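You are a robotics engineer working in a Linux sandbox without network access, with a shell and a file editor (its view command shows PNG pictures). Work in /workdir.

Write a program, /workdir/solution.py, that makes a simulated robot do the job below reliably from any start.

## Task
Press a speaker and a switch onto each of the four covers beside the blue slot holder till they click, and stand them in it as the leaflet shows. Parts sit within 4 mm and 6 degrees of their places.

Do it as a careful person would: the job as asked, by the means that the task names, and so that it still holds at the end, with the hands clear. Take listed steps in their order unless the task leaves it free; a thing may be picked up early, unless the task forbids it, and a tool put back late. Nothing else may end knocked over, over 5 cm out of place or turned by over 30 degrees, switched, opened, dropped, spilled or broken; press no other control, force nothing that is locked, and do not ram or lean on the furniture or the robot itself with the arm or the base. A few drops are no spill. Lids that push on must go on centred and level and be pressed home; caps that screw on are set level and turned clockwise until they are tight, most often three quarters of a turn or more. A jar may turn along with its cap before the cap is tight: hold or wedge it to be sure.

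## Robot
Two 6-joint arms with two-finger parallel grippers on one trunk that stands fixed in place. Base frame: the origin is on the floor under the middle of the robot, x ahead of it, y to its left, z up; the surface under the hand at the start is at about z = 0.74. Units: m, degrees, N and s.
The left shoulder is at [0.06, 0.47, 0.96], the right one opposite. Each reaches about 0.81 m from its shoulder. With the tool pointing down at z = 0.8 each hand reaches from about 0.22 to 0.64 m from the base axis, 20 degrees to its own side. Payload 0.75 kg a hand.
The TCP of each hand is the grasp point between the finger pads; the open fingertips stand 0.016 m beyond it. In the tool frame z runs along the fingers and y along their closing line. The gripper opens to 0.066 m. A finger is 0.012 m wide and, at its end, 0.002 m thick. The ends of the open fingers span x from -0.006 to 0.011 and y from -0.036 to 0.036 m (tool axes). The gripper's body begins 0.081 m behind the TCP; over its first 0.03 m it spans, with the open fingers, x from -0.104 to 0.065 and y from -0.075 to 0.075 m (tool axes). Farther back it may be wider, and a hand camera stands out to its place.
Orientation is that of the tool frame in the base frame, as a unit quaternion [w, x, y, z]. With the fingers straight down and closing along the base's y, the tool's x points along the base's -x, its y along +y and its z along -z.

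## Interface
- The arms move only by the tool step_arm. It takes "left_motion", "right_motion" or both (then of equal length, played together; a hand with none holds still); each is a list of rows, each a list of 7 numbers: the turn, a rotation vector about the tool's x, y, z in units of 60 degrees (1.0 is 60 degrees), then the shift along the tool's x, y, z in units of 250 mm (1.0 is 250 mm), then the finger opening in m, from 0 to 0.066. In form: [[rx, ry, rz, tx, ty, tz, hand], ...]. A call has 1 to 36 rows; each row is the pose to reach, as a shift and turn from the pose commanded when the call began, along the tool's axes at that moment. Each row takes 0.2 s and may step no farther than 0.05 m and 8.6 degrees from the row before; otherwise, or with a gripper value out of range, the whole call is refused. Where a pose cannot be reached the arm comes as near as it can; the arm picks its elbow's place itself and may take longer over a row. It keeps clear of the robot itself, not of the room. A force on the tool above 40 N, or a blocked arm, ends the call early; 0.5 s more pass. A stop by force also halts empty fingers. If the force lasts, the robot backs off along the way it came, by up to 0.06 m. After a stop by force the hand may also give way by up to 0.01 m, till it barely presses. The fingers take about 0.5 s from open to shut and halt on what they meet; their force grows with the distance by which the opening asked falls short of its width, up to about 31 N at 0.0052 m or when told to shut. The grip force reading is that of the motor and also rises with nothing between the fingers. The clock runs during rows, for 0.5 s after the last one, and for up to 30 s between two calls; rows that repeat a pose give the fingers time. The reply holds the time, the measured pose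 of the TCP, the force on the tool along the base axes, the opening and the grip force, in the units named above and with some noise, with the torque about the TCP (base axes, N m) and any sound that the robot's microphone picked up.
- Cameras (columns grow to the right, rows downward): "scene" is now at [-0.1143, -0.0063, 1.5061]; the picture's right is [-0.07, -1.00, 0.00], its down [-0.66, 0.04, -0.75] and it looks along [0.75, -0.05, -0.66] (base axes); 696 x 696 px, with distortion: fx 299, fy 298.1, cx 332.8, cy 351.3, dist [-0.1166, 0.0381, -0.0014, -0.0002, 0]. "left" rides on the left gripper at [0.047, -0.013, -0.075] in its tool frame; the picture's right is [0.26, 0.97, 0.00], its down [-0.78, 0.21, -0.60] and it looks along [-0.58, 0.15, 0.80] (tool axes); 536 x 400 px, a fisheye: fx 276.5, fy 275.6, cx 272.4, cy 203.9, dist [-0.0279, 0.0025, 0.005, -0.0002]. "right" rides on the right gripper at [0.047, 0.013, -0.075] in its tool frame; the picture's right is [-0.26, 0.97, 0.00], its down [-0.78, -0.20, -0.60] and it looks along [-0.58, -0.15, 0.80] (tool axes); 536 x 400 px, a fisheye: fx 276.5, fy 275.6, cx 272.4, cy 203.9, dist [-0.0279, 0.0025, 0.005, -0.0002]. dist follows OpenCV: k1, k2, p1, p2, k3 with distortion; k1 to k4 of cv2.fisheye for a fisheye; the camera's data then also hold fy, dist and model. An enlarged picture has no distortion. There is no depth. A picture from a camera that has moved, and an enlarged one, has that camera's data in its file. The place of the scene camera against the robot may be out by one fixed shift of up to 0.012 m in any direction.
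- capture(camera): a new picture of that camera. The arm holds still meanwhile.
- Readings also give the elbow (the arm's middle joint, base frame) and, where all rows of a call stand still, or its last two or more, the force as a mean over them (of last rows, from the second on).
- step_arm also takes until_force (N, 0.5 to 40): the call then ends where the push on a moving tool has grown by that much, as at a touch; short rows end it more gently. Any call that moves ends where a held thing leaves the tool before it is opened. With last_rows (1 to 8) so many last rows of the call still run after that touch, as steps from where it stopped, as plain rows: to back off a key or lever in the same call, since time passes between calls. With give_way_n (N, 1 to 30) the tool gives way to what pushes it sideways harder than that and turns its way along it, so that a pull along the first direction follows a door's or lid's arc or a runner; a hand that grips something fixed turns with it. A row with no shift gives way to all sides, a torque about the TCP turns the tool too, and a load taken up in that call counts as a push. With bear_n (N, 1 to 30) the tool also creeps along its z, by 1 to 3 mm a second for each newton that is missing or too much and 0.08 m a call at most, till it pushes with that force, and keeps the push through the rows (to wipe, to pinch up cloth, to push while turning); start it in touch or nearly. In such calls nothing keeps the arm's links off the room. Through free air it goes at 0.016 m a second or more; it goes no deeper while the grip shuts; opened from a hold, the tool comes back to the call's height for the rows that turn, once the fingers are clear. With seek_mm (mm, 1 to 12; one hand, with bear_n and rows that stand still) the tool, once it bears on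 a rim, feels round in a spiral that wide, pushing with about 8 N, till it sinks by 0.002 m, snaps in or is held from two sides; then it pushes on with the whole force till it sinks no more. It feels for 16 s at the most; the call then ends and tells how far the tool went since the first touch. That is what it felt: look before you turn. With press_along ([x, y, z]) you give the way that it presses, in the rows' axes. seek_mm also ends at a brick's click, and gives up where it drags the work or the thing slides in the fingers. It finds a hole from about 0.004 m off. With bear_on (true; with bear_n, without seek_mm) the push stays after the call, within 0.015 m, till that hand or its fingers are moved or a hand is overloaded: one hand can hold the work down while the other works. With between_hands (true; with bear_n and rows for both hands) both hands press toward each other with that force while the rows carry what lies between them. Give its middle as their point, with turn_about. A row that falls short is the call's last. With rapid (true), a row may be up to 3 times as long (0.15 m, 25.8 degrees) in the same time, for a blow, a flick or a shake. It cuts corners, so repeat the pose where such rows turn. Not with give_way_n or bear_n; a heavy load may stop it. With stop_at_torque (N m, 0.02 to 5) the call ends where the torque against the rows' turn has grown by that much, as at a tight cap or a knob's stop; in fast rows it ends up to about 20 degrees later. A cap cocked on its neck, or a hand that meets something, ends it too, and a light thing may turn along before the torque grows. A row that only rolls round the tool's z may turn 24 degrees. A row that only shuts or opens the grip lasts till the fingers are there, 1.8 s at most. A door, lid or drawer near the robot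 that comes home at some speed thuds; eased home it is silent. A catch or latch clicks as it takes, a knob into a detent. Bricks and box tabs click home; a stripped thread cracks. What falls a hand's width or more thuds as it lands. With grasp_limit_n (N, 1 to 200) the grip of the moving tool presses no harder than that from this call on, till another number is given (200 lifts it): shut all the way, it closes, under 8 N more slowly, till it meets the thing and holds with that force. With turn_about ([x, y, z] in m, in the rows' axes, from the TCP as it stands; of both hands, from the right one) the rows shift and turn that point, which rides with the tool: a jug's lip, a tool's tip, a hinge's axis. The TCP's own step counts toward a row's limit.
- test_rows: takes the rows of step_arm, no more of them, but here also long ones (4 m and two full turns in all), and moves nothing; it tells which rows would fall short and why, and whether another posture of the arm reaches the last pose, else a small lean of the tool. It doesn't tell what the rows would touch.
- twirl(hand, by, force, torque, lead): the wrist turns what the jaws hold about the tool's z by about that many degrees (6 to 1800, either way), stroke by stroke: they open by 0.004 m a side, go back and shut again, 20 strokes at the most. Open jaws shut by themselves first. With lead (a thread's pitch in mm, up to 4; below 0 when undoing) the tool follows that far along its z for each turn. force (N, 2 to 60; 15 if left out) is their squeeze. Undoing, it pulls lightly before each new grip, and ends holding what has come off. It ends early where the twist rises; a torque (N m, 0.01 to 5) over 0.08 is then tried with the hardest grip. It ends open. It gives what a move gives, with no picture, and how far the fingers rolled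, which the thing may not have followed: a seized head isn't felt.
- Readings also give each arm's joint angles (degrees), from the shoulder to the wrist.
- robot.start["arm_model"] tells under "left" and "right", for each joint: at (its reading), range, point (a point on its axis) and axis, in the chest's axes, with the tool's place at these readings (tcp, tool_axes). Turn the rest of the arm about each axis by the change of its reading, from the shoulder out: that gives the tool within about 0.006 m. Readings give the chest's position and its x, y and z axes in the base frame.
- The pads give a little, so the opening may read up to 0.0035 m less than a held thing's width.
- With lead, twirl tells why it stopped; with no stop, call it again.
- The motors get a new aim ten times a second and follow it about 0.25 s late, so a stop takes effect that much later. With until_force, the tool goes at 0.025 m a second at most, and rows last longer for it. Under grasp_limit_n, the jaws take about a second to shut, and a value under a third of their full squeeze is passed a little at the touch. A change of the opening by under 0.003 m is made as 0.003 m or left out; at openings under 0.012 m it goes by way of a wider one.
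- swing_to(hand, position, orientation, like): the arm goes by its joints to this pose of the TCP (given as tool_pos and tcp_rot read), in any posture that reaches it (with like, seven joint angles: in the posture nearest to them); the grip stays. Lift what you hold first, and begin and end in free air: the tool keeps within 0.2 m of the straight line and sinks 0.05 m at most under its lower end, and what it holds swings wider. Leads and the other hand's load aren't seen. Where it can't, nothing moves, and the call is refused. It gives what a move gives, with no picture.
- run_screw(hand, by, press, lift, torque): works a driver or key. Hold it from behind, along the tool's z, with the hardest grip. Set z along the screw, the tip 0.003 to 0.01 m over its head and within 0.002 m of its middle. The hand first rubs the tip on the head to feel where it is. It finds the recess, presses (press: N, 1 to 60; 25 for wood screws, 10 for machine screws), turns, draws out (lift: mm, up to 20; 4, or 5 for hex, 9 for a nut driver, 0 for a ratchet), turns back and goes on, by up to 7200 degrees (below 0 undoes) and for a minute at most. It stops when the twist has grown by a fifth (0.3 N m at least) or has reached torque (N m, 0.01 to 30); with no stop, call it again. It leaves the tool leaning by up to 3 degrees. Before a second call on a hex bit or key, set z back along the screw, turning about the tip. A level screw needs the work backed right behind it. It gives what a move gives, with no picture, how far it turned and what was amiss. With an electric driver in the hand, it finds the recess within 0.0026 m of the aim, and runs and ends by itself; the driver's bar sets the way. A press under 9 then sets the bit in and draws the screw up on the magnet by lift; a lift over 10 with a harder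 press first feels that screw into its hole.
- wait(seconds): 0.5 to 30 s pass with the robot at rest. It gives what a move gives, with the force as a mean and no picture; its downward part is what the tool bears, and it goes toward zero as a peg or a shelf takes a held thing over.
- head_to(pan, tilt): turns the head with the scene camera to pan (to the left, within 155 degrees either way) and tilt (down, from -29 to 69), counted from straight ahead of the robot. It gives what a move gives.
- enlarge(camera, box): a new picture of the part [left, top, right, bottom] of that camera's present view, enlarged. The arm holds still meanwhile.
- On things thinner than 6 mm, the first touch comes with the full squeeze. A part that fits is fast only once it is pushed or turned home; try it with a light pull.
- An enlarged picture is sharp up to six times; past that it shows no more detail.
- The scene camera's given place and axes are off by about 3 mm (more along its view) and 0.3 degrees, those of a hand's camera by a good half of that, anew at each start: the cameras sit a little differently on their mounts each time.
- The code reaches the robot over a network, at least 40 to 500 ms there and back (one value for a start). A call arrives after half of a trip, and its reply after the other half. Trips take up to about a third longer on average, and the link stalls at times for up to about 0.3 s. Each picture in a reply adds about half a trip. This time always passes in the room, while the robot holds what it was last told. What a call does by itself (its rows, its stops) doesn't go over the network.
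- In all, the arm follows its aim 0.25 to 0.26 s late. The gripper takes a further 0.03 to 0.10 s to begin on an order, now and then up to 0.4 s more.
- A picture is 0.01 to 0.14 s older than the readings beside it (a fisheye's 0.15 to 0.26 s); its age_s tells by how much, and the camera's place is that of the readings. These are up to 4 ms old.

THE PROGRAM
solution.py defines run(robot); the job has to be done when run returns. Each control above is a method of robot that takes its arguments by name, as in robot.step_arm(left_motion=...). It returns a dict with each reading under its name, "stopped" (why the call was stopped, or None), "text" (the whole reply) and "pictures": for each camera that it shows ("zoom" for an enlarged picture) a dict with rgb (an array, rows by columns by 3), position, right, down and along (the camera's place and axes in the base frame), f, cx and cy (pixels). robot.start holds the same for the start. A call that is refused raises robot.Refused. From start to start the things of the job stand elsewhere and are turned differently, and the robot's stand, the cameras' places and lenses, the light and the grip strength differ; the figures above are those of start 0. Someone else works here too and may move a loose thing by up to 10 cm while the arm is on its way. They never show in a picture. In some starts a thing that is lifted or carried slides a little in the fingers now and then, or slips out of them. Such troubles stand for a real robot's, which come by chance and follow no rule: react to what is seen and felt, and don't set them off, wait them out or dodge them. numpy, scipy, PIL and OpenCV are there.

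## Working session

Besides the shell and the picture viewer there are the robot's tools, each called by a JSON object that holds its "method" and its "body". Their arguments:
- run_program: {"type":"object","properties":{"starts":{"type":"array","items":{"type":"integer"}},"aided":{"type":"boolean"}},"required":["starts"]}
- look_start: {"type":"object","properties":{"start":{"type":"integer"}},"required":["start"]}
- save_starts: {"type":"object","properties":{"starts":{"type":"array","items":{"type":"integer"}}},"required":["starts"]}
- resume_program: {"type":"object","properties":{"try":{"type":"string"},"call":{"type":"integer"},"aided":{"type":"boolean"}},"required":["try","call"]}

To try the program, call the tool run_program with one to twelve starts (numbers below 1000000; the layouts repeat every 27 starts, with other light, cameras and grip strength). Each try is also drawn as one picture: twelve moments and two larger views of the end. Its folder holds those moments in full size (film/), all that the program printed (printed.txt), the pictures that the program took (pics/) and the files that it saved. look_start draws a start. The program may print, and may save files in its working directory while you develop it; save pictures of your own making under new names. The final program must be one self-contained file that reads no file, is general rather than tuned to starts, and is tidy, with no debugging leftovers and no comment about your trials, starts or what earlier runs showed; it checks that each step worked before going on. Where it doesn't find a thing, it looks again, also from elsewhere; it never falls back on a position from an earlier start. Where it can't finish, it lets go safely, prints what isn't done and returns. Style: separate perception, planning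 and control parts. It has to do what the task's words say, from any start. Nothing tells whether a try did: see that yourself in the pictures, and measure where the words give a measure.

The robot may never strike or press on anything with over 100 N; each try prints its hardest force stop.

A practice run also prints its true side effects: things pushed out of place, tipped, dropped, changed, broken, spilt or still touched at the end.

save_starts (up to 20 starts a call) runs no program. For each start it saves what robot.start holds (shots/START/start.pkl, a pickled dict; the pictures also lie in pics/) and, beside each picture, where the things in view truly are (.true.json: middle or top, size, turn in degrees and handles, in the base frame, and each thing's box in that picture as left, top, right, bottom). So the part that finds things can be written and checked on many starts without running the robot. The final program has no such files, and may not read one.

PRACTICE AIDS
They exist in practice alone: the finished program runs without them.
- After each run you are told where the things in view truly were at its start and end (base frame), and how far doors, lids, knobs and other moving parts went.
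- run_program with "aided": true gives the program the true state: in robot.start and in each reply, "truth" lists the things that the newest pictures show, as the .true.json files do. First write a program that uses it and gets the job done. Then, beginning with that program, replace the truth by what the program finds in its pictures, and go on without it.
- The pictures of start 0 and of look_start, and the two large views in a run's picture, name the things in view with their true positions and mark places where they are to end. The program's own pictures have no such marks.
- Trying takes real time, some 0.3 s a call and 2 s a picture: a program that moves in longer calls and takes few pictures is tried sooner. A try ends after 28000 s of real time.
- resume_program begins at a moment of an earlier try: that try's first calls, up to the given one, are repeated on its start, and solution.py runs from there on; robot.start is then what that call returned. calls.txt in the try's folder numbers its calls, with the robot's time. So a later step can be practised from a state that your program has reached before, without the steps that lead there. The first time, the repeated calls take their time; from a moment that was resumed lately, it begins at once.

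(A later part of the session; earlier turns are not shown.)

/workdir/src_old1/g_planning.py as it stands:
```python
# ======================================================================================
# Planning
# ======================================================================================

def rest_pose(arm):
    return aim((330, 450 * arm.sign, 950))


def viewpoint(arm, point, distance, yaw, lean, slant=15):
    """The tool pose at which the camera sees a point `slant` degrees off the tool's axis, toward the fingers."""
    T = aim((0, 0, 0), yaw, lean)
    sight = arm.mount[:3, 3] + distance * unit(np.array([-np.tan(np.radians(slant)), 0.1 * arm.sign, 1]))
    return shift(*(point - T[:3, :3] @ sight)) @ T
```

```bash
cd /workdir && wc -l src/*.py && cat src/g_planning.py
```

```text
   218 src/a_geometry.py
   325 src/b_vision.py
   217 src/c_models.py
   269 src/d_finding.py
   221 src/d_scene.py
   286 src/e_arm.py
    69 src/f_calibration.py
   421 src/g_planning.py
   530 src/h_task.py
  2556 total
# ======================================================================================
# Planning: grasps, places and routes. Costs are in rough units of bother, infinite where it can't be done.
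# ======================================================================================

class Grasp:
    """A way to hold a thing: the tool's pose T in its frame, the opening before and the reading after."""

    def __init__(self, tips, opening, width, cost=0.0):
        self.T, self.opening, self.width, self.cost = tips @ shift(*-TIP), opening, width, cost


# A cover is held across its batteries, a speaker by its magnet. A switch is fitted while held by its sides; as it
# lies on one of them, a first hand takes it by the ends of its flange.
COVER_GRASPS = [Grasp(shift(-16, 47, 4.8 + abs(lean) / 15) @ turn(y=lean) @ turn(z=a) @ DOWN, 54, 34.4, abs(lean) / 25)
                for lean in (0, 12, -12, 23, -23, 33, -33) for a in (0, 180)]
SPEAKER_GRASPS = [Grasp(shift(z=3.6) @ turn(z=a) @ DOWN, 19, 13.1, abs(wrap(a - 90)) / 200)
                  for a in (90, 65, 115, -90, -65, -115)]
FITTING_GRASPS = [Grasp(shift(z=2.3) @ turn(x=lean) @ turn(z=a) @ DOWN, 20, 6.0, abs(lean) / 8)
                  for lean in (0, 15, -15) for a in (90, -90)]
SIDE_GRASPS = [Grasp(shift(z=3.5) @ turn(x=roll) @ turn(z=a) @ DOWN @ shift(z=2), opening, 6.0, cost)
               for roll in range(-180, 180, 20) for a in (90, -90) for opening, cost in ((20, 0.5), (13, 1.5))]
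END_GRASPS = [Grasp(shift(z=0.3 + off) @ turn(y=roll) @ turn(x=skew) @ turn(z=a) @ DOWN @ shift(z=depth), opening, 26.5,
                    abs(skew) / 5 + (2.2 - depth) ** 2 + (35 - opening) / 3 + abs(off) / 3)
              for roll in range(-180, 180, 10) for skew in (0, 12, -12) for a in (0, 180)
              for depth in (2.2, 1.4, 0.4) for opening, off in ((35, 0), (32, 0), (35, 2.5), (35, -2.5))]
ACROSS_GRASPS = [Grasp(shift(0, -1.5, 3) @ turn(y=side) @ turn(x=lean) @ turn(z=a) @ DOWN @ shift(z=depth), 21, 13.8,
                       1 + (2.2 - depth)) for side in (90, -90) for lean in (0, 15, -15, 30, -30)
                 for a in (90, -90) for depth in (2.2, 1.0)]

HOVER = 45.0
DRAG_OPENING = 24.0
TRUNK = Solid([(1, 0, 0), (0, 0, 1), (0.7, 0, 0.7)], (190, 840, 721))
HAND_CORNERS = np.array([(x, s * y, z) for x in (-104, 65) for s in (1, -1) for y, z in ((75, -81), (40, -170))])


def cheapest(options):
    """The option, a tuple that begins with its cost, that costs least; None where none can be done."""
    return min((option for option in options if option[0] < np.inf), key=lambda option: option[0], default=None)


def tilt(T):
    return angle_between(T[:3, 2], -UP)


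def strain(arm, *poses):
    """How awkward the worst of these poses is for the arm."""
    worst = 0.0
    for T in poses:
        q = arm.posture(T)
        if q is None:
            return np.inf
        shortfalls = np.maximum(0, (52 - q[2], 30 - q[4], 20 - arm.chain.room(q),
                                    5 - TRUNK.distance(apply(T, HAND_CORNERS)).min()))
        worst = max(worst, np.sum((shortfalls / 10) ** 2) + abs(q[5]) / 500)
    return worst


class Workspace:
    """Judges poses of the hands among the things on the table, leaving out those `without`."""

    def __init__(self, scene, *without):
        self.holder, relief = scene.fixed[0].T, scene.relief(*without)
        self.margins = [relief.widened(by) for by in (1, 3, 8)]

    def crowding(self, T, *openings):
        """How near the hand at this pose comes to things, at any of the openings."""
        points = apply(T, np.vstack([hand_points(round(opening)) for opening in openings]))
        near, fair, wide = (relief.clearance(points) < 0.3 for relief in self.margins)
        return np.inf if near else 2.0 * fair + 0.4 * wide

    def cost(self, arm, T, grasp):
        """Of coming down to a thing at the pose T and gripping it."""
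        tool = T @ grasp.T
        if tilt(tool) > 50:
            return np.inf
        cost = grasp.cost + strain(arm, tool, shift(z=HOVER + 25) @ tool) + (tilt(tool) / 30) ** 2
        return cost if cost == np.inf else cost + self.crowding(tool, grasp.opening, grasp.width + 2)

    def cover_cost(self, arm, T, grasp):
        """The same for a cover, which may also have fallen on other things."""
        if lies_flat(T):
            return self.cost(arm, T, grasp)
        poses = [T @ shift(z=back) @ grasp.T for back in (20, 0, HOVER + 20)]
        cost = grasp.cost + strain(arm, *poses, shift(z=HOVER) @ poses[0], shift(z=HOVER) @ poses[1])
        return cost if cost == np.inf else cost + self.crowding(poses[0], grasp.opening)

    def room(self, arm, q):
        """The height of the arm and its load over what lies near beneath."""
        points = [hand_points(round(max(arm.opening, arm.asked_opening)))]
        if arm.held:
            points += [apply(inv(arm.grasp), hull) for hull in HULLS[arm.held.kind]]
        T, _, joints = arm.chain.joints(q + arm.offsets)
        forearm = np.linspace(joints[2], joints[4], 12) - 55 * UP
        return self.margins[-1].clearance(apply(arm.base, np.vstack([apply(T, np.vstack(points)), forearm])))

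    def route(self, arm, goal):
        """Postures that lead through free air to the posture `goal`: up, across and down."""
        def raised(q, height, drawn_in):
            q = q.copy()
            while arm.place(q)[2, 3] < height and q[1] > -40 and q[2] < 160:
                q += (0, -1.5, drawn_in, 0, 0, 0)
            return q

        def least_room(way):
            return min(self.room(arm, q) for a, b in zip(way, way[1:])
                       for q in np.linspace(a, b, 2 + int(np.abs(b - a).max() / 4)))

        wanted, tried = min(30.0, self.room(arm, arm.q), self.room(arm, goal)) - 3, []
        for height, drawn_in in itertools.product((0, 820, 860, 900, 950, 1000, 1070), (0.0, 0.8)):
            way = [arm.q, raised(arm.q, height, drawn_in), raised(goal, height, drawn_in), goal]
            tried.append((least_room(way), way[1:]))
            if tried[-1][0] >= wanted:
                break
        room, way = max(tried, key=lambda option: option[0])
        if room < min(wanted, 5):
            raise Trouble(f"there is no free way for the {arm.side} arm")
        return way


def viewpoint(arm, point, distance, yaw, lean, slant=15):
    """The tool pose at which the camera sees a point `slant` degrees off the tool's axis, toward the fingers."""
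    T = aim((0, 0, 0), yaw, lean)
    sight = arm.mount[:3, 3] + distance * unit(np.array([-np.tan(np.radians(slant)), 0.1 * arm.sign, 1]))
    return shift(*(point - T[:3, :3] @ sight)) @ T


def plan_far_look(arm, point, roll, lean):
    """A posture for a look at a whole cover, as near to the roll and lean wished as the arm's reach allows."""
    poses = [viewpoint(arm, point, 250 + 40 * k, arm.bearing(point) + arm.sign * roll * 0.7 ** k, lean + 7 * k)
             for k in range(4)]
    return next((arm.posture(T) for T in poses if strain(arm, T) < 3), None)


def plan_hover(arm, T, point):
    """A tool pose over the pose T, moved along its x as far as it can be to look down on a point."""
    along = unit(T[:3, 0] * (1, 1, 0))
    by = (point - apply(T, (-5, 0, 0))) @ along * along
    poses = [shift(*share * by + HOVER * UP) @ T for share in (1, 0.7, 0.4)]
    return next((T for T in poses if strain(arm, T) < 4), shift(z=HOVER) @ T)


def plan_close_look(space, arm, point, roll):
    """The posture nearest to the one wished for a close look at a point of the table."""
    options = []
    for more_roll, lean, farther in itertools.product((0, 20, -20, 45, -45), (0, 10, 20, 30), (0, 25, 60)):
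        yaw = arm.bearing(point) + arm.sign * (roll + more_roll)
        q = arm.posture(viewpoint(arm, point, 140 + farther, yaw, lean, 20))
        if q is not None and space.room(arm, q) > 12:
            options.append((abs(more_roll) + 2 * abs(lean) + farther, q))
            if options[-1][0] == 0:
                break
    if not options:
        raise Trouble(f"the {arm.side} hand cannot come near {point.round()}")
    return cheapest(options)[1]


def plan_side_looks(space, arm, T):
    """Postures from which the knob under a switch at the pose T shows, the best first."""
    options = []
    for side, skew, lean in itertools.product((0, 180), (0, 18, -18), (25, 33, 17)):
        tool = viewpoint(arm, apply(T, SWITCH_MIDDLE), 150, yaw_of(T) + side + skew, lean, 20)
        cost = strain(arm, tool) + abs(skew) / 10 + abs(lean - 25) / 5
        if cost < np.inf and space.room(arm, arm.posture(tool)) > 8:
            options.append((cost, arm.posture(tool)))
    return sorted(options, key=lambda option: option[0])


# ---- covers

def entry(stand, grasp):
    """The tool's poses from before a slot over its front lip, to its taller back wall, and down along that."""
    steps = ((48, 40), (38, 18), (27, 12), (26, -3), (14, -2), (2, -1))
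    return [stand @ shift(0, up, out) @ grasp for up, out in steps]


def raising(holder, grasp):
    """The tool's poses between which a cover is raised from nearly flat to upright, low in front of the holder."""
    return [holder @ shift(0, -145, 70) @ turn(x=20) @ grasp, entry(holder @ STANDS[-1], grasp)[0]]


def plan_standing(space, arm, T, stand):
    """The cost and the grasp for taking a cover from the pose T to its stand."""
    starts = [(space.cover_cost(arm, T, grasp), grasp) for grasp in COVER_GRASPS]
    return cheapest((cost + strain(arm, *raising(space.holder, grasp.T), *entry(stand, grasp.T)[::5]), grasp)
                    for cost, grasp in starts if cost < np.inf)


def plan_carrying(space, arms, T, target):
    """The cost, the arm and the grasp for taking a lying cover from the pose T to the target."""
    starts = [(space.cover_cost(arm, T, grasp), arm, grasp) for arm in arms for grasp in COVER_GRASPS]
    return cheapest((cost + space.cost(arm, target, grasp), arm, grasp) for cost, arm, grasp in starts if cost < np.inf)


def plan_fitting(arm, seat, grasps):
    """The cost and the grasp, out of these, with which the arm can bring a part down to its seat."""
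    return cheapest((grasp.cost + strain(arm, seat @ grasp.T, shift(z=HOVER) @ seat @ grasp.T), grasp)
                    for grasp in grasps) or (np.inf, None)


def bench_cost(space, arms, T, stand, missing):
    """Of fitting the missing parts to a cover at the pose T and then standing it."""
    standing = plan_standing(space, arms[0], T, stand)
    cost = standing[0] if standing else np.inf
    if "speaker" in missing:
        cost += plan_fitting(arms[0], T @ SEATS["speaker"], SPEAKER_GRASPS[::3])[0]
    if "switch" in missing:
        costs = [plan_fitting(arm, T @ SEATS["switch"], FITTING_GRASPS)[0] for arm in arms]
        cost += min(costs[0] / 2, 6) + costs[1]
    return cost


def bench_places(arms, free):
    """Free poses for a cover with the seats of its parts in reach, the likeliest first."""
    def stretch(arm, points, easy):
        return (np.maximum(0, np.linalg.norm(points[:, :2] - arm.shoulder[:2], axis=1) - easy) / 12) ** 2

    (left, right), found = arms, []
    places = np.array([(x, y, TABLE) for x in range(260, 480, 5) for y in range(-140, 140, 5)], float)
    for yaw in range(0, 360, 10):
        speaker_seat, switch_seat, grip = (places + apply(turn(z=yaw), T[:3, 3])
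                                           for T in (*SEATS.values(), COVER_GRASPS[0].T))
        cost = (stretch(left, speaker_seat, 560) + np.minimum(stretch(left, switch_seat, 560) / 2, 6)
                + stretch(right, switch_seat, 560) + stretch(left, grip, 575) / 10)
        near = np.flatnonzero(cost < 14)
        room = free.at(places[near, None] + apply(turn(z=yaw), FOOTPRINT)).min(1)
        cost = np.where(room >= 7.5, cost[near] + np.maximum(0, 18 - room) / 4, np.inf)
        for _ in range(3):
            if cost.min(initial=np.inf) < np.inf:
                best = places[near[cost.argmin()]]
                found.append((cost.min(), flat(*best[:2], yaw)))
                cost[np.linalg.norm(places[near] - best, axis=1) < 25] = np.inf
    return sorted(found, key=lambda place: place[0])


def in_reach(scene, arms, cover):
    space = Workspace(scene, cover)
    return any(space.cost(arm, cover.T, grasp) < 5 for arm in arms for grasp in COVER_GRASPS)


def plan_bench(scene, arms, cover, stand, missing, *ignored):
    """Where to work on a cover: the cost, its pose there, and the arm and grasp that bring it, if it has to move."""
    space, options = Workspace(scene, cover, *ignored), []
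    if lies_flat(cover.T):
        options.append((bench_cost(space, arms, cover.T, stand, missing) - 3, cover.T, None, None))
    for rough, T in bench_places(arms, scene.free_room(cover, *ignored, overhang=16))[:40]:
        carrying = plan_carrying(space, arms, cover.T, T)
        if carrying:
            options.append((rough / 2 + carrying[0] + bench_cost(space, arms, T, stand, missing), T, *carrying[1:]))
    return cheapest(options)


def plan_aside(scene, arms, cover):
    """The cost, the pose, the arm and the grasp for putting a cover out of the way, to the right."""
    space, free = Workspace(scene, cover), scene.free_room(cover)
    targets = [flat(x, y, yaw_of(cover.T)) for x in range(300, 560, 20) for y in range(-420, -40, 20)]
    targets = [T for T in targets if free.at(apply(T, FOOTPRINT)).min() > 12 and gap(T, cover.T)[0] > 60]
    plans = [(T, plan_carrying(space, arms, cover.T, T)) for T in targets]
    return cheapest((plan[0] + T[1, 3] / 100, T, *plan[1:]) for T, plan in plans if plan)


def plan_rescue(scene, arms, cover, stand, missing):
    """The pose, the arm and the grasp for laying a fallen cover flat."""
    plan = plan_bench(scene, arms, cover, stand, missing) or plan_aside(scene, arms, cover)
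    if plan is None:
        raise Trouble("the fallen cover is out of reach")
    return plan[1:]


def plan_dragging(scene, arms, cover):
    """For a cover out of reach: the cost, the arm, its tool's pose on the bare plate, and the shift to make."""
    free, right = scene.free_room(cover), arms[1]
    wrists = [apply(cover.T @ grasp.T, right.chain.wrist) for grasp in COVER_GRASPS[:10]]
    footprint, strokes = apply(cover.T, FOOTPRINT), []
    at_first = free.at(footprint).min()
    for heading in range(90, 300, 10):
        way, least = apply(turn(z=heading), (1, 0, 0)), 25.0
        for length in range(10, 200, 10):
            room = free.at(footprint + length * way).min()
            if room < min(at_first + length / 10 - 2, 9):
                break
            least = min(least, room + max(0, 40 - length) / 2)
            beyond = np.linalg.norm(wrists + length * way - right.shoulder, axis=1).min() - 555
            if length >= 30:
                strokes.append((max(0, beyond) / 8 + length / 60 + (25 - least) / 8, length * way))
    if not strokes:
        return None
    cost, by = cheapest(strokes)
    space, touches = Workspace(scene), []
    for arm, x, y, lean, roll in itertools.product(arms, (-45, -15, 10, 28), (-60, -20, 15), (0, 10, 20, 30, 38),
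                                                   (0, 25, -25)):
        spot = apply(cover.T, (x, y, PLATE + TIP_WIDTH / 2 * np.sin(np.radians(lean))))
        T = aim(spot, arm.bearing(spot) + roll, lean) @ shift(*-TIP)
        bother = strain(arm, T, shift(z=HOVER) @ T, shift(*by) @ T) + lean / 15 + np.hypot(x, y) / 60 + abs(roll) / 80
        if bother < np.inf:
            bother += 2 * space.crowding(shift(z=2) @ T, DRAG_OPENING) + 2 * (arm is not right)
            touches.append((cost + bother, arm, inv(cover.T) @ T, by))
    return cheapest(touches)


def plan_next_cover(scene, arms, covers, stand, missing):
    """What to do next so that one of these covers comes to lie where it can be worked on: a name and its details."""
    def benches(ignored):
        plans = [(plan_bench(scene, arms, cover, stand, missing, *ignored), cover) for cover in near]
        return cheapest((plan[0], cover, *plan[1:]) for plan, cover in plans if plan) or (np.inf,)

    def in_the_way(things, T):
        room = Solid.box((*-COVER_HALF, -30), (*COVER_HALF, 30)).placed(T)
        return min(things, key=lambda thing: room.distance(np.vstack(thing.hulls())).min())

    near, loose = [cover for cover in covers if in_reach(scene, arms, cover)], scene.switches + scene.speakers
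    plain = benches([])
    if plain[0] > 10:
        cleared = benches(loose)
        if cleared[0] + 8 < plain[0]:
            return "clear", in_the_way(loose, cleared[2]), cleared[2]
    if plain[0] < np.inf:
        return "bring", *plain[1:]
    crowded = benches(loose + scene.covers)
    if crowded[0] < np.inf and scene.covers[1:]:
        other = in_the_way([cover for cover in scene.covers if cover is not crowded[1]], crowded[2])
        aside = plan_aside(scene, arms, other)
        if aside:
            return "put aside", other, *aside[1:]
    drags = [(plan_dragging(scene, arms, cover), cover) for cover in covers if cover not in near]
    drag = cheapest((plan[0], cover, *plan[1:]) for plan, cover in drags if plan)
    if not drag:
        raise Trouble("no cover can be brought to where both hands reach")
    return "drag", *drag[1:]


# ---- speakers and switches

def plan_handover(space, giver, taker, held, seat):
    """How a switch passes from the hand that holds it at the pose `held` in its frame to the one that fits it.

    Gives the cost, the switch's pose between the hands, and the taker's grasp.
    """
    apart = angle_between(held[:3, 2], -UP)
    fittings = sorted((plan_fitting(taker, seat, [grasp]) for grasp in FITTING_GRASPS), key=lambda plan: plan[0])[:2]
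    if apart < 84 or fittings[0][1] is None:
        return None
    across, options = unit(held[:3, 2] * (1, 1, 0) + (1e-6, 0, 0)), []
    upright = turn(z=-np.degrees(np.arctan2(across[1], across[0])))
    height = TABLE + 50 + max(0, apart - 105) * 1.2
    for x, y, heading, share in itertools.product((320, 370), (-25, 25), (-30, 0, 30), (0.5, 0.4, 0.6)):
        T = shift(x, y, height) @ turn(z=heading - 90 * giver.sign) @ turn(y=share * apart) @ upright
        for fitting, grasp in (plan for plan in fittings if plan[1]):
            cost = (fitting + strain(giver, T @ held, T @ held @ shift(z=-40)) + abs(share - 0.5)
                    + strain(taker, T @ grasp.T, T @ grasp.T @ shift(z=-HOVER)))
            options.append((cost + max(0, 100 - apart) / 8 + (height - TABLE - 50) / 25, T, grasp))
    for cost, T, grasp in sorted(options, key=lambda option: option[0]):
        for lift in (0, 20, 45) if cost < np.inf else ():
            hands = np.vstack([apply(T @ held, hand_points(35)), apply(T @ grasp.T, hand_points(20))])
            if space.margins[-1].clearance(hands) + lift > 15:
                return cost + lift / 25, shift(z=lift) @ T, grasp
    return None


def resting(kind, held, opening):
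    """How a small part lies, over the origin, when the hand that holds it at the pose `held` sets it down."""
    ups = [UP] if kind == "speaker" else [(1, 0, 0), (-1, 0, 0), UP]
    rest = min((turning(up, UP) for up in ups), key=lambda T: tilt(T @ held))
    rest = blend(turning((rest @ held)[:3, 2], -UP) @ rest, rest, min(1.0, 38 / max(tilt(rest @ held), 1)))
    fingers = apply(rest @ held, hand_points(round(opening)))
    return shift(z=0.8 - np.vstack([fingers] + [apply(rest, hull) for hull in HULLS[kind]])[:, 2].min()) @ rest


def plan_setting_down(scene, arms, arm, keep_free=()):
    """The cost and the pose in which to lay the small part that the arm holds on the bare mat."""
    free, space, opening = scene.free_room(arm.held), Workspace(scene, arm.held), arm.opening + 9
    rest = resting(arm.held.kind, arm.grasp, opening)
    places = np.array([(x, y, TABLE) for x in range(264, 480, 8) for y in range(-100, 330, 8)], float)
    room = free.at(places)
    for T in keep_free:
        room = np.minimum(room, Solid.box((*-COVER_HALF, -9), (*COVER_HALF, 9)).placed(T).distance(places) - 10)
    cost = np.maximum(0, 36 - room) / 6 + 5 * np.maximum(0, 17 - room) + np.abs(places[:, 1] - 100) / 100
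    for one, scale in ((arm, 4), (arms[0], 15)):
        cost += np.maximum(0, np.linalg.norm(places[:, :2] - one.shoulder[:2], axis=1) - 550) / scale
    options = []
    for k in np.argsort(cost)[:100:3]:
        for yaw in range(0, 360, 30):
            T = flat(*places[k, :2], yaw) @ rest
            bother = cost[k] + strain(arm, T @ arm.grasp, shift(z=HOVER) @ T @ arm.grasp)
            if bother < np.inf:
                options.append((bother + min(30, space.crowding(shift(z=2) @ T @ arm.grasp, opening)), T))
    return cheapest(options)


def like_failed(T, failed):
    """What it costs more to try a pose of the tool like those that have failed."""
    return 3 * sum(alike(T, other, (10, 20)) for other in failed)


def plan_picking(scene, arms, part, seat, failed):
    """The cost, the arm and the grasp for a small part, and what follows: to "fit", "hand over" or "set down".

    With no seat the part is only to be moved away.
    """
    space = Workspace(scene, part)
    grasps = SPEAKER_GRASPS if part.kind == "speaker" else FITTING_GRASPS + SIDE_GRASPS + END_GRASPS + ACROSS_GRASPS
    grasps = [grasp for grasp in grasps if (part.T @ grasp.T)[2, 2] < -0.6]
    fitting = SPEAKER_GRASPS if part.kind == "speaker" else FITTING_GRASPS
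    detour = 0 if seat is None else 8 + min(50, *(plan_fitting(arm, seat, fitting)[0] for arm in arms))
    picks = []
    for arm, grasp in itertools.product(arms, grasps):
        cost = space.cost(arm, part.T, grasp)
        if cost < np.inf:
            picks.append((cost + like_failed(part.T @ grasp.T, failed), arm, grasp))
    options = []
    for cost, arm, grasp in sorted(picks, key=lambda pick: pick[0])[:60]:
        if options and cheapest(options)[0] <= cost:
            break
        options.append((cost + detour, arm, grasp, "set down"))
        if seat is not None and grasp.width > 20:
            handover = plan_handover(space, arm, arms[arm is arms[0]], grasp.T, seat)
            options += [(cost + 1 + handover[0], arm, grasp, "hand over")] if handover else []
        elif seat is not None and grasp in fitting:
            options.append((cost + plan_fitting(arm, seat, [grasp])[0], arm, grasp, "fit"))
    return cheapest(options)
```

```bash
cd /workdir && cat src/h_task.py
```

```text
# ======================================================================================
# The job: each step looks, moves, and checks that it worked.
# ======================================================================================

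PARTS = ("speaker", "switch")


class Job:
    def __init__(self, robot):
        self.left, self.right = self.arms = [Arm(robot, side) for side in SIDES]
        self.head, self.finder = Head(robot), SwitchFinder()
        self.holder = self.holder_from_head = self.scene = None
        self.calibrated, self.stand_error = False, 0.0
        self.standing, self.current, self.fitted = 0, None, []
        self.fallen, self.rescues_left = None, 0
        self.failed_grasps, self.failed_places = [], []

    # ---- getting about

    def go(self, arm, goal, pace=50):
        """By a free route to a posture or a pose of the tool."""
        q = goal if goal.ndim == 1 else arm.posture(goal)
        if q is None:
            raise Trouble(f"the {arm.side} arm cannot reach {goal[:3, 3].round()}")
        arm.travel(Workspace(self.scene, self.left.held, self.right.held).route(arm, q), pace)

    def park(self, *arms):
        for arm in arms:
            if not arm.parked:
                self.go(arm, REST)
                arm.swing(REST)

    def other(self, arm):
        return self.left if arm is self.right else self.right

    def survey(self):
        self.park(*self.arms)
        wide = self.head.look(apply(self.holder, (240, -60, 0)), 700)
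        close = self.head.look(apply(self.holder, (0, -180, 0)), 420)
        self.scene = Scene(wide, close, self.holder, self.standing)

    def search(self, wanted):
        """The things that `wanted` lists; where the head has seen none, the hands' cameras look over the table."""
        for arm, x, y in ((self.left, 0, -180), (self.right, 170, -170), (self.right, 330, -130),
                          (self.right, 200, 50), (self.left, -150, -160)):
            point = apply(self.holder, (x, y, 0))
            q = None if wanted() else plan_far_look(arm, point, 0, 15)
            if q is not None:
                self.park(self.other(arm))
                arm.asked_opening = OPEN
                self.go(arm, q)
                self.scene.add_view(arm.look(point, 400), point)
        return wanted()

    # ---- preparing

    def prepare(self):
        for arm in self.arms:
            for q in ((10, 5, 90, 0, 25, 0), (25, -5, 85, 0, 25, 0), (0, 10, 90, 0, 45, 0)):
                arm.swing(np.array(q, float))
                arm.grip(44)
                if calibrate_mount(arm):
                    break
            arm.swing(REST)
        for point, span in (((530, 130, TABLE), 420), ((530, 130, TABLE), 650), ((530, 0, TABLE), 900)):
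            view = self.head.look(point, span)
            fit = find_holder(view)
            if fit:
                self.holder = levelled(fit.T, view.eye)
                break
        else:
            raise Trouble("the slot holder is not to be seen")
        self.survey()
        self.calibrate()

    def calibrate(self):
        """Lets each hand's camera look at the holder and at covers from several sides."""
        marks = [self.holder] + [cover.T for cover in self.scene.covers]
        if len(marks) < 2:
            raise Trouble("no cover is to be seen")
        calibration = Calibration(self.arms, marks)
        for arm in self.arms:
            covers = 3 * sorted(range(1, len(marks)), key=lambda k: np.linalg.norm(marks[k][:3, 3] - arm.shoulder))
            second, third = (0, covers[1]) if arm is self.left else covers[1:3]
            arm.asked_opening = OPEN
            for mark, roll, lean in ((covers[0], 0, 15), (covers[0], 70, 15), (second, 60, 20), (second, 0, 0),
                                     (second, -70, 20), (third, 0, 40)):
                point = calibration.marks[mark][:3, 3]
                q = plan_far_look(arm, point, roll, lean)
                if q is not None:
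                    self.go(arm, q)
                    calibration.sight(arm, arm.look(point, 290), mark)
            self.park(arm)
            if calibration.count(arm) < 3:
                raise Trouble(f"the {arm.side} hand's camera does not find the covers")
        self.head.shift, self.holder_from_head = calibration.scene_shift, calibration.scene_shift @ self.holder
        self.holder, self.calibrated = calibration.marks[0], True

    # ---- taking and leaving things

    def take(self, arm, thing, grasp, limit):
        """Grips a thing that the hand has come to, and lifts it."""
        arm.grip(0, limit)
        if abs(arm.opening - grasp.width) > 1.1:
            arm.let_go(grasp.opening)
            arm.move(arm.tool @ shift(z=-30))
            raise Trouble(f"the {arm.side} hand missed a {thing.kind}")
        arm.held, arm.grasp = thing, grasp.T
        arm.move(shift(z=HOVER) @ arm.tool, pace=25)

    def lay(self, arm, T, opening):
        """Lays the thing held down at a pose on the table."""
        thing = arm.held
        self.go(arm, shift(z=HOVER) @ T @ arm.grasp, 35)
        arm.approach(shift(z=-0.5) @ T @ arm.grasp, 3, 2.5, inv(arm.grasp)[:3, 3], -UP, cant=0)
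        thing.T = T
        arm.let_go(opening)
        arm.move(shift(z=HOVER) @ arm.tool)

    def see_load(self, arm):
        """Looks how the thing lies in the fingers, where it may have slid."""
        kind, T = arm.held.kind, arm.load
        if arm.opening < 3:
            raise Trouble(f"the {arm.side} hand lost a {kind}")
        axis, centre = arm.grasp[:3, 1], apply(arm.grasp, TIP - (0, 0, 3))
        if kind == "cover":
            fit = fit_raised_cover(arm.look(apply(T, (0, 10, 0)), 260), T, self.parts_on(arm.held), axis, centre)
        elif kind == "speaker":
            fit = fit_speaker(arm.look(T[:3, 3], 48), T, (1.5, 1.5, 0.4, 2, 2, 8), 5)
        else:
            room, axes = ((0.7, 1.5, 1.5, 4, 1.5, 1.5), [axis]) if arm.opening < 9 else ((1.5,) * 3 + (4,) * 3, ALL_AXES)
            fit = fit_switch(arm.look(apply(T, SWITCH_MIDDLE), 50), T, room, 7, axes, 24)
        if fit:
            arm.grasp = inv(fit.T) @ arm.tool
        return fit is not None

    # ---- covers

    def parts_on(self, cover):
        return self.fitted if cover is self.current else []

    def see_cover(self, arm, cover):
        for span, reach in ((240, 14), (330, 45)):
            view = arm.look(cover.at, span)
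            if not lies_flat(cover.T):
                fit = fit_fallen_cover([view], [cover.T], self.parts_on(cover), 0.0)
                found = fit and fit.T
            else:
                fit = fit_cover(view, cover.T, slack(3, 1.5, 1.2, 0.3), reach)
                found = fit and flat(*fit.T[:2, 3], yaw_of(fit.T), fit.T[2, 3])
            if fit:
                cover.T = found
                return
        raise Trouble("a cover is not where it was")

    def take_cover(self, arm, cover, grasp):
        self.park(self.other(arm))
        arm.asked_opening = grasp.opening
        self.go(arm, cover.T @ shift(z=HOVER + 20) @ grasp.T)
        arm.move(cover.T @ shift(z=25) @ grasp.T, pace=25)
        self.see_cover(arm, cover)
        arm.approach(cover.T @ grasp.T, 2.5, 1.5, way=-cover.T[:3, 2], cant=0)
        self.take(arm, cover, grasp, 200)
        if not lies_flat(cover.T):
            arm.move(shift(*20 * cover.T[:3, 2]) @ arm.tool, pace=20)
        if not self.see_load(arm):
            raise Trouble("the cover does not lie in the fingers as it should")

    def carry_cover(self, cover, target, arm, grasp):
        self.take_cover(arm, cover, grasp)
        self.lay(arm, target, grasp.opening)
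        self.see_cover(arm, cover)

    def drag_cover(self, cover, arm, touch, by):
        """Draws a cover over the table with the fingertips on its plate."""
        self.park(self.other(arm))
        arm.asked_opening = DRAG_OPENING
        self.go(arm, shift(z=HOVER) @ cover.T @ touch)
        self.see_cover(arm, cover)
        arm.approach(shift(z=-1.5) @ cover.T @ touch, 4, 4, way=-UP, cant=0)
        arm.drag(shift(*by) @ cover.T @ touch, 8)
        cover.T = shift(*by) @ cover.T
        arm.move(shift(z=HOVER) @ arm.tool)

    def bring_cover(self):
        """Gives the cover to work on once it lies in reach of both hands, and None while there is more to do."""
        scene = self.scene
        covers = self.search(lambda: scene.claim(self.current.at, self.fitted) if self.fitted else scene.covers)
        if not covers:
            raise Trouble("the next cover is not to be seen")
        self.current = covers[0] if self.fitted else None
        what, thing, *how = plan_next_cover(scene, self.arms, covers, self.next_stand, self.missing)
        if what == "drag":
            self.drag_cover(thing, *how)
        elif what == "clear":
            self.pick_part([thing], None, how)
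        elif how[1]:
            self.carry_cover(thing, *how)
        return thing if what == "bring" else None

    def see_fallen(self, cover):
        """Looks from the head, and then from up to three more sides, how a cover has fallen."""
        point, kinds = cover.at * (1, 1, 0) + (0, 0, TABLE + 35), self.parts_on(cover)
        fit = find_fallen_cover(self.scene, cover, [self.head.look(point, 450)], point, kinds)
        point = fit.T[:3, 3] if fit else point
        views = [self.head.look(point, 320)]
        near, far = sorted(self.arms, key=lambda arm: np.linalg.norm(point - arm.shoulder))
        for arm, roll, lean in ((near, 0, 20), (near, 70, 30), (far, 0, 25)):
            q = plan_far_look(arm, point, roll, lean)
            if q is not None:
                self.park(self.other(arm))
                arm.asked_opening = OPEN
                self.go(arm, q)
                views.append(arm.look(point, 320))
        fit = find_fallen_cover(self.scene, cover, views, point, kinds)
        if fit is None:
            raise Trouble("the fallen cover is not to be seen")
        cover.T = fit.T

    def rescue(self, cover):
        """Brings a cover that has left the fingers to lie flat again, or on to its slot if it is complete."""
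        self.see_fallen(cover)
        complete = cover is self.current and not self.missing
        if lies_flat(cover.T):
            return
        if complete and plan_standing(Workspace(self.scene, cover), self.left, cover.T, self.next_stand):
            self.stand_cover(cover)
        else:
            self.carry_cover(cover, *plan_rescue(self.scene, self.arms, cover, self.next_stand, self.missing))

    @property
    def missing(self):
        return [kind for kind in PARTS if kind not in self.fitted]

    @property
    def next_stand(self):
        return self.holder @ STANDS[self.standing]

    def stand_cover(self, cover):
        arm, aimed = self.left, self.next_stand @ shift(x=-self.stand_error)
        plan = plan_standing(Workspace(self.scene, cover), arm, cover.T, aimed)
        if plan is None:
            raise Trouble("the cover has left the reach of the left hand")
        grasp = plan[1]
        self.take_cover(arm, cover, grasp)
        way = raising(self.holder, arm.grasp)[int(slope(cover.T) > 45):]
        self.go(arm, way[0], 35)
        arm.move(*way[1:], entry(aimed, arm.grasp)[0], pace=30)
        for _ in range(3):
            self.see_load(arm)
            if self.lower_into(arm, aimed):
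                break
            arm.move(*entry(aimed, arm.grasp)[3::-1], pace=15)
        else:
            raise Trouble("the cover does not go into its slot")
        arm.let_go(grasp.opening)
        cover.T = aimed
        arm.move(arm.tool @ shift(z=-60), pace=20)
        near = self.see_standing(arm, cover)
        error = self.measure_standing()
        if error is None and not near:
            self.lose(cover)
            raise Trouble("the cover does not stand in its slot")
        if error is not None:
            self.stand_error += error
            if abs(error) > 2.2:
                self.slide_standing(arm, cover, grasp, -error)
        self.standing, self.current, self.fitted = self.standing + 1, None, []

    def lower_into(self, arm, stand):
        """Tells whether the cover held has gone down to the slot's floor."""
        foot, up, sag = apply(inv(arm.grasp), COVER_FOOT), stand[:3, 1], 0.0
        for T in entry(stand, arm.grasp)[1:]:
            arm.move(shift(*sag * up) @ T, pace=12)
            high = (apply(arm.tool, foot) - apply(T, foot)) @ up
            if high > 7:
                return False
            sag = np.clip(sag - 0.7 * high, -2, 5)
        arm.settle(shift(*(sag - 4) * up) @ T)
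        return True

    def see_standing(self, arm, cover):
        fit = fit_raised_cover(arm.look(apply(cover.T, (0, -10, 0)), 300), cover.T, PARTS, (1, 0, 0), COVER_FOOT)
        if fit and alike(fit.T, cover.T, (12, 9)):
            cover.T = fit.T
            return True
        return False

    def measure_standing(self):
        """How far along its slot the newest cover stands from the middle; None where its parts don't show there."""
        self.park(self.left)
        T = self.holder_from_head @ STANDS[self.standing] @ SETTLING
        fit = fit_seated_parts(self.head.look(apply(T, (40, 25, 10)), 170), T)
        return fit and apply(inv(T), apply(fit.T, (40, 25, 0)))[0] - 40

    def slide_standing(self, arm, cover, grasp, by):
        """Moves a standing cover along its slot."""
        self.go(arm, cover.T @ grasp.T @ shift(z=-60))
        if self.see_standing(arm, cover):
            arm.approach(cover.T @ grasp.T, 2.5, 1.5, cant=0)
            arm.grip(0)
            T, up = shift(*by * cover.T[:3, 0]) @ arm.tool, cover.T[:3, 1]
            arm.move(shift(*6 * up) @ arm.tool, shift(*6 * up) @ T, pace=10)
            arm.settle(T)
            arm.let_go(grasp.opening)
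            arm.move(arm.tool @ shift(z=-60), pace=20)

    # ---- speakers and switches

    def examine(self, glint):
        """Looks from two sides how a switch lies; tells whether it is one."""
        arm = min(self.arms, key=lambda arm: np.linalg.norm(glint.at - arm.shoulder) - 120 * arm.sign)
        self.park(self.other(arm))
        arm.asked_opening = 50
        for rolls in ((20, -50), (-20, 55)):
            views = []
            for roll in rolls:
                self.go(arm, plan_close_look(Workspace(self.scene), arm, glint.at, roll))
                views.append(arm.look(glint.at, 64))
            fit = self.finder.find(views, glint.at, 9)
            if fit.share > 0.5 and fit.hits > 120:
                glint.kind, glint.T = "switch", fit.T
                self.scene.settle(glint, views)
                self.find_knob(glint, knob_shows(views, fit.T))
                return True
        return False

    def find_knob(self, part, evidence):
        """Turns a switch's pose the right way round, looking under it where the knob hasn't shown."""
        if abs(evidence) < 0.4:
            looks = [(cost + 3 * arm.parked, arm, q) for arm in self.arms
                     for cost, q in plan_side_looks(Workspace(self.scene), arm, part.T)]
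            for _, arm, q in sorted(looks, key=lambda look: look[0])[:3]:
                self.park(self.other(arm))
                arm.asked_opening = 50
                self.go(arm, q)
                view = arm.look(apply(part.T, SWITCH_MIDDLE), 50)
                fit = fit_switch(view, part.T, (2, 2, 2, 3, 3, 3), 8, ALL_AXES, 4)
                evidence += knob_shows([view], fit.T) if fit else 0
                if abs(evidence) > 0.4:
                    break
        if evidence < 0:
            part.T = part.T @ turn(z=180)

    def see_part(self, arm, part, room, reach):
        if part.kind == "speaker":
            fit = fit_speaker(arm.look(part.at, 28 + 2 * reach + 12), part.T, slack(room, 6, room / 2, 0.5), reach)
        else:
            view = arm.look(apply(part.T, SWITCH_MIDDLE), 40 + 2 * reach)
            view.screens += self.other(arm).fingers
            fit = fit_switch(view, part.T, (room, room, room, 3, 3, 3), reach, ALL_AXES, 4)
        if fit is None:
            raise Trouble(f"a {part.kind} is not where it was")
        part.T = fit.T

    def come_to(self, arm, part, grasp):
        """Brings the open fingers round a small part, looking at it on the way."""
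        arm.asked_opening = grasp.opening
        self.go(arm, part.T @ grasp.T @ shift(z=-35))
        self.see_part(arm, part, 2.5, 12 if part.kind == "speaker" else 8)
        arm.move(arm.before(part.T @ grasp.T), pace=20)
        self.see_part(arm, part, 1.2, 3)
        arm.approach(part.T @ grasp.T, 1.2, 0.9)

    def choose_part(self, parts, seat):
        """The easiest of the parts, with the plan for picking it."""
        def bother(part):
            troubles = sum(np.linalg.norm(part.at - place) < 20 for place in self.failed_places)
            return 30 * troubles + np.linalg.norm(part.at - (350, 60, TABLE)) / 10

        options = []
        for part in sorted(parts, key=bother):
            if part.kind == "glint" and not self.examine(part):
                self.failed_places.append(part.at)
                continue
            plan = plan_picking(self.scene, self.arms, part, seat, self.failed_grasps)
            options += [(*plan, part)] if plan else []
            if options and cheapest(options)[0] < 7:
                break
        if not options:
            raise Trouble("no part can be picked")
        return cheapest(options)[1:]

    def pick_part(self, parts, seat, keep_free=()):
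        """Gives the arm that holds one of the parts ready for the seat; None if one was only laid better."""
        arm, grasp, then, part = self.choose_part(parts, seat)
        self.park(self.other(arm))
        self.failed_places.append(part.at)
        self.failed_grasps.append(part.T @ grasp.T)
        self.come_to(arm, part, grasp)
        self.take(arm, part, grasp, 15)
        if then == "fit":
            return arm
        self.see_load(arm)
        plan = then == "hand over" and plan_handover(Workspace(self.scene, part), arm, self.other(arm), arm.grasp, seat)
        if plan:
            return self.hand_over(arm, *plan[1:])
        self.set_down(arm, keep_free)
        return None

    def set_down(self, arm, keep_free=()):
        plan = plan_setting_down(self.scene, self.arms, arm, keep_free)
        if plan is None:
            raise Trouble(f"there is no room to lay the {arm.held.kind} down")
        self.lay(arm, plan[1], arm.opening + 9)

    def hand_over(self, giver, T, grasp):
        taker, part = self.other(giver), giver.held
        self.go(giver, T @ giver.grasp, 35)
        giver.send([giver.slack(giver.q)])
        if not self.see_load(giver):
            raise Trouble("the switch is not to be seen in the fingers")
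        part.T = giver.load
        self.come_to(taker, part, grasp)
        taker.grip(0, 200)
        if abs(taker.opening - grasp.width) > 1.1:
            taker.let_go(grasp.opening)
            taker.move(taker.tool @ shift(z=-HOVER))
            raise Trouble("the second hand missed the switch")
        giver.let_go(38)
        taker.held, taker.grasp = part, grasp.T
        giver.move(giver.tool @ shift(z=-HOVER), pace=20)
        self.park(giver)
        return taker

    def fit_part(self, cover, kind):
        arm = self.pick_part(self.search(lambda: self.scene.parts(kind)), cover.T @ SEATS[kind])
        if arm is None:
            return False
        part = arm.held
        arm.grip(0)
        for attempt in range(4):
            self.go(arm, plan_hover(arm, cover.T @ SEATS[kind] @ arm.grasp, cover.at), 35)
            self.see_load(arm)
            self.see_cover(arm, cover)
            T = cover.T @ SEATS[kind] @ arm.grasp
            arm.move(shift(z=25) @ T, pace=25)
            on_seat = arm.gets_to(shift(z=1.5) @ T, 0.8, 2.5, inv(arm.grasp)[:3, 3], -UP)
            if on_seat and (arm.press(22) or attempt and arm.press_home(20, 3)):
                break
            arm.move(shift(z=25) @ arm.tool, pace=15)
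            arm.swing(arm.q)
        else:
            raise Trouble(f"the {kind} does not snap in")
        self.fitted.append(kind)
        self.scene.parts(kind).remove(part)
        arm.let_go(arm.opening + 12)
        arm.move(shift(z=HOVER) @ arm.tool, pace=25)
        arm.swing(arm.q)
        return True

    # ---- the whole

    def advance(self):
        if self.rescues_left:
            self.rescues_left -= 1
            self.rescue(self.fallen)
            self.rescues_left = 0
            return
        self.survey()
        cover = self.bring_cover()
        if cover:
            self.current = cover
            if all(self.fit_part(cover, kind) for kind in self.missing):
                self.stand_cover(cover)

    def lose(self, cover):
        self.fallen, self.rescues_left = cover, 3

    def recover(self):
        """After a trouble: brings the hands back to rest, and lays down what they hold."""
        for arm in sorted(self.arms, key=lambda arm: arm.held is not None):
            arm.pause()
            if arm.held and arm.opening > 3:
                self.unload(arm)
            elif not arm.parked and self.scene:
                self.withdraw(arm)
            if self.scene:
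                self.park(arm)

    def withdraw(self, arm):
        """Opens an empty hand and draws it back; a cover that it has lost is noted where it left the fingers."""
        if arm.held and arm.held.kind == "cover":
            arm.held.T = shift(z=TABLE - apply(arm.load, FOOTPRINT)[:, 2].min()) @ arm.load
            self.lose(arm.held)
        arm.let_go(max(arm.opening, min(arm.opening + 12, 40)))
        with contextlib.suppress(Trouble):
            arm.move(arm.tool @ shift(z=-35), pace=20)
        arm.swing(arm.q)

    def unload(self, arm):
        if arm.held.kind == "cover":
            self.lay(arm, arm.held.T, COVER_GRASPS[0].opening)
        else:
            arm.move(shift(z=20) @ arm.tool, pace=20)
            arm.swing(arm.q)
            self.see_load(arm)
            self.set_down(arm)

    def work(self):
        """Goes on, through a limited number of troubles, until all covers stand."""
        troubles, steps, troubled = 0, 0, False
        while self.standing < len(STANDS) and troubles < 14 and steps < 40:
            try:
                if troubled:
                    self.recover()
                troubled = False
                if not self.calibrated:
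                    self.prepare()
                steps += 1
                self.advance()
            except Trouble as trouble:
                troubles, troubled = troubles + 1, True
                print(f"Trying again: {trouble}.")

    def finish(self):
        for _ in range(2):
            with contextlib.suppress(Trouble):
                self.recover()
        if self.standing < len(STANDS):
            fitted = " and ".join(self.fitted) or "no part"
            print(f"Not done: {self.standing} of {len(STANDS)} covers stand in the holder; the next has {fitted} on it.")
        else:
            print("Done: all covers stand in the holder, each with its speaker and switch.")


def run(robot):
    job = Job(robot)
    job.work()
    job.finish()
```

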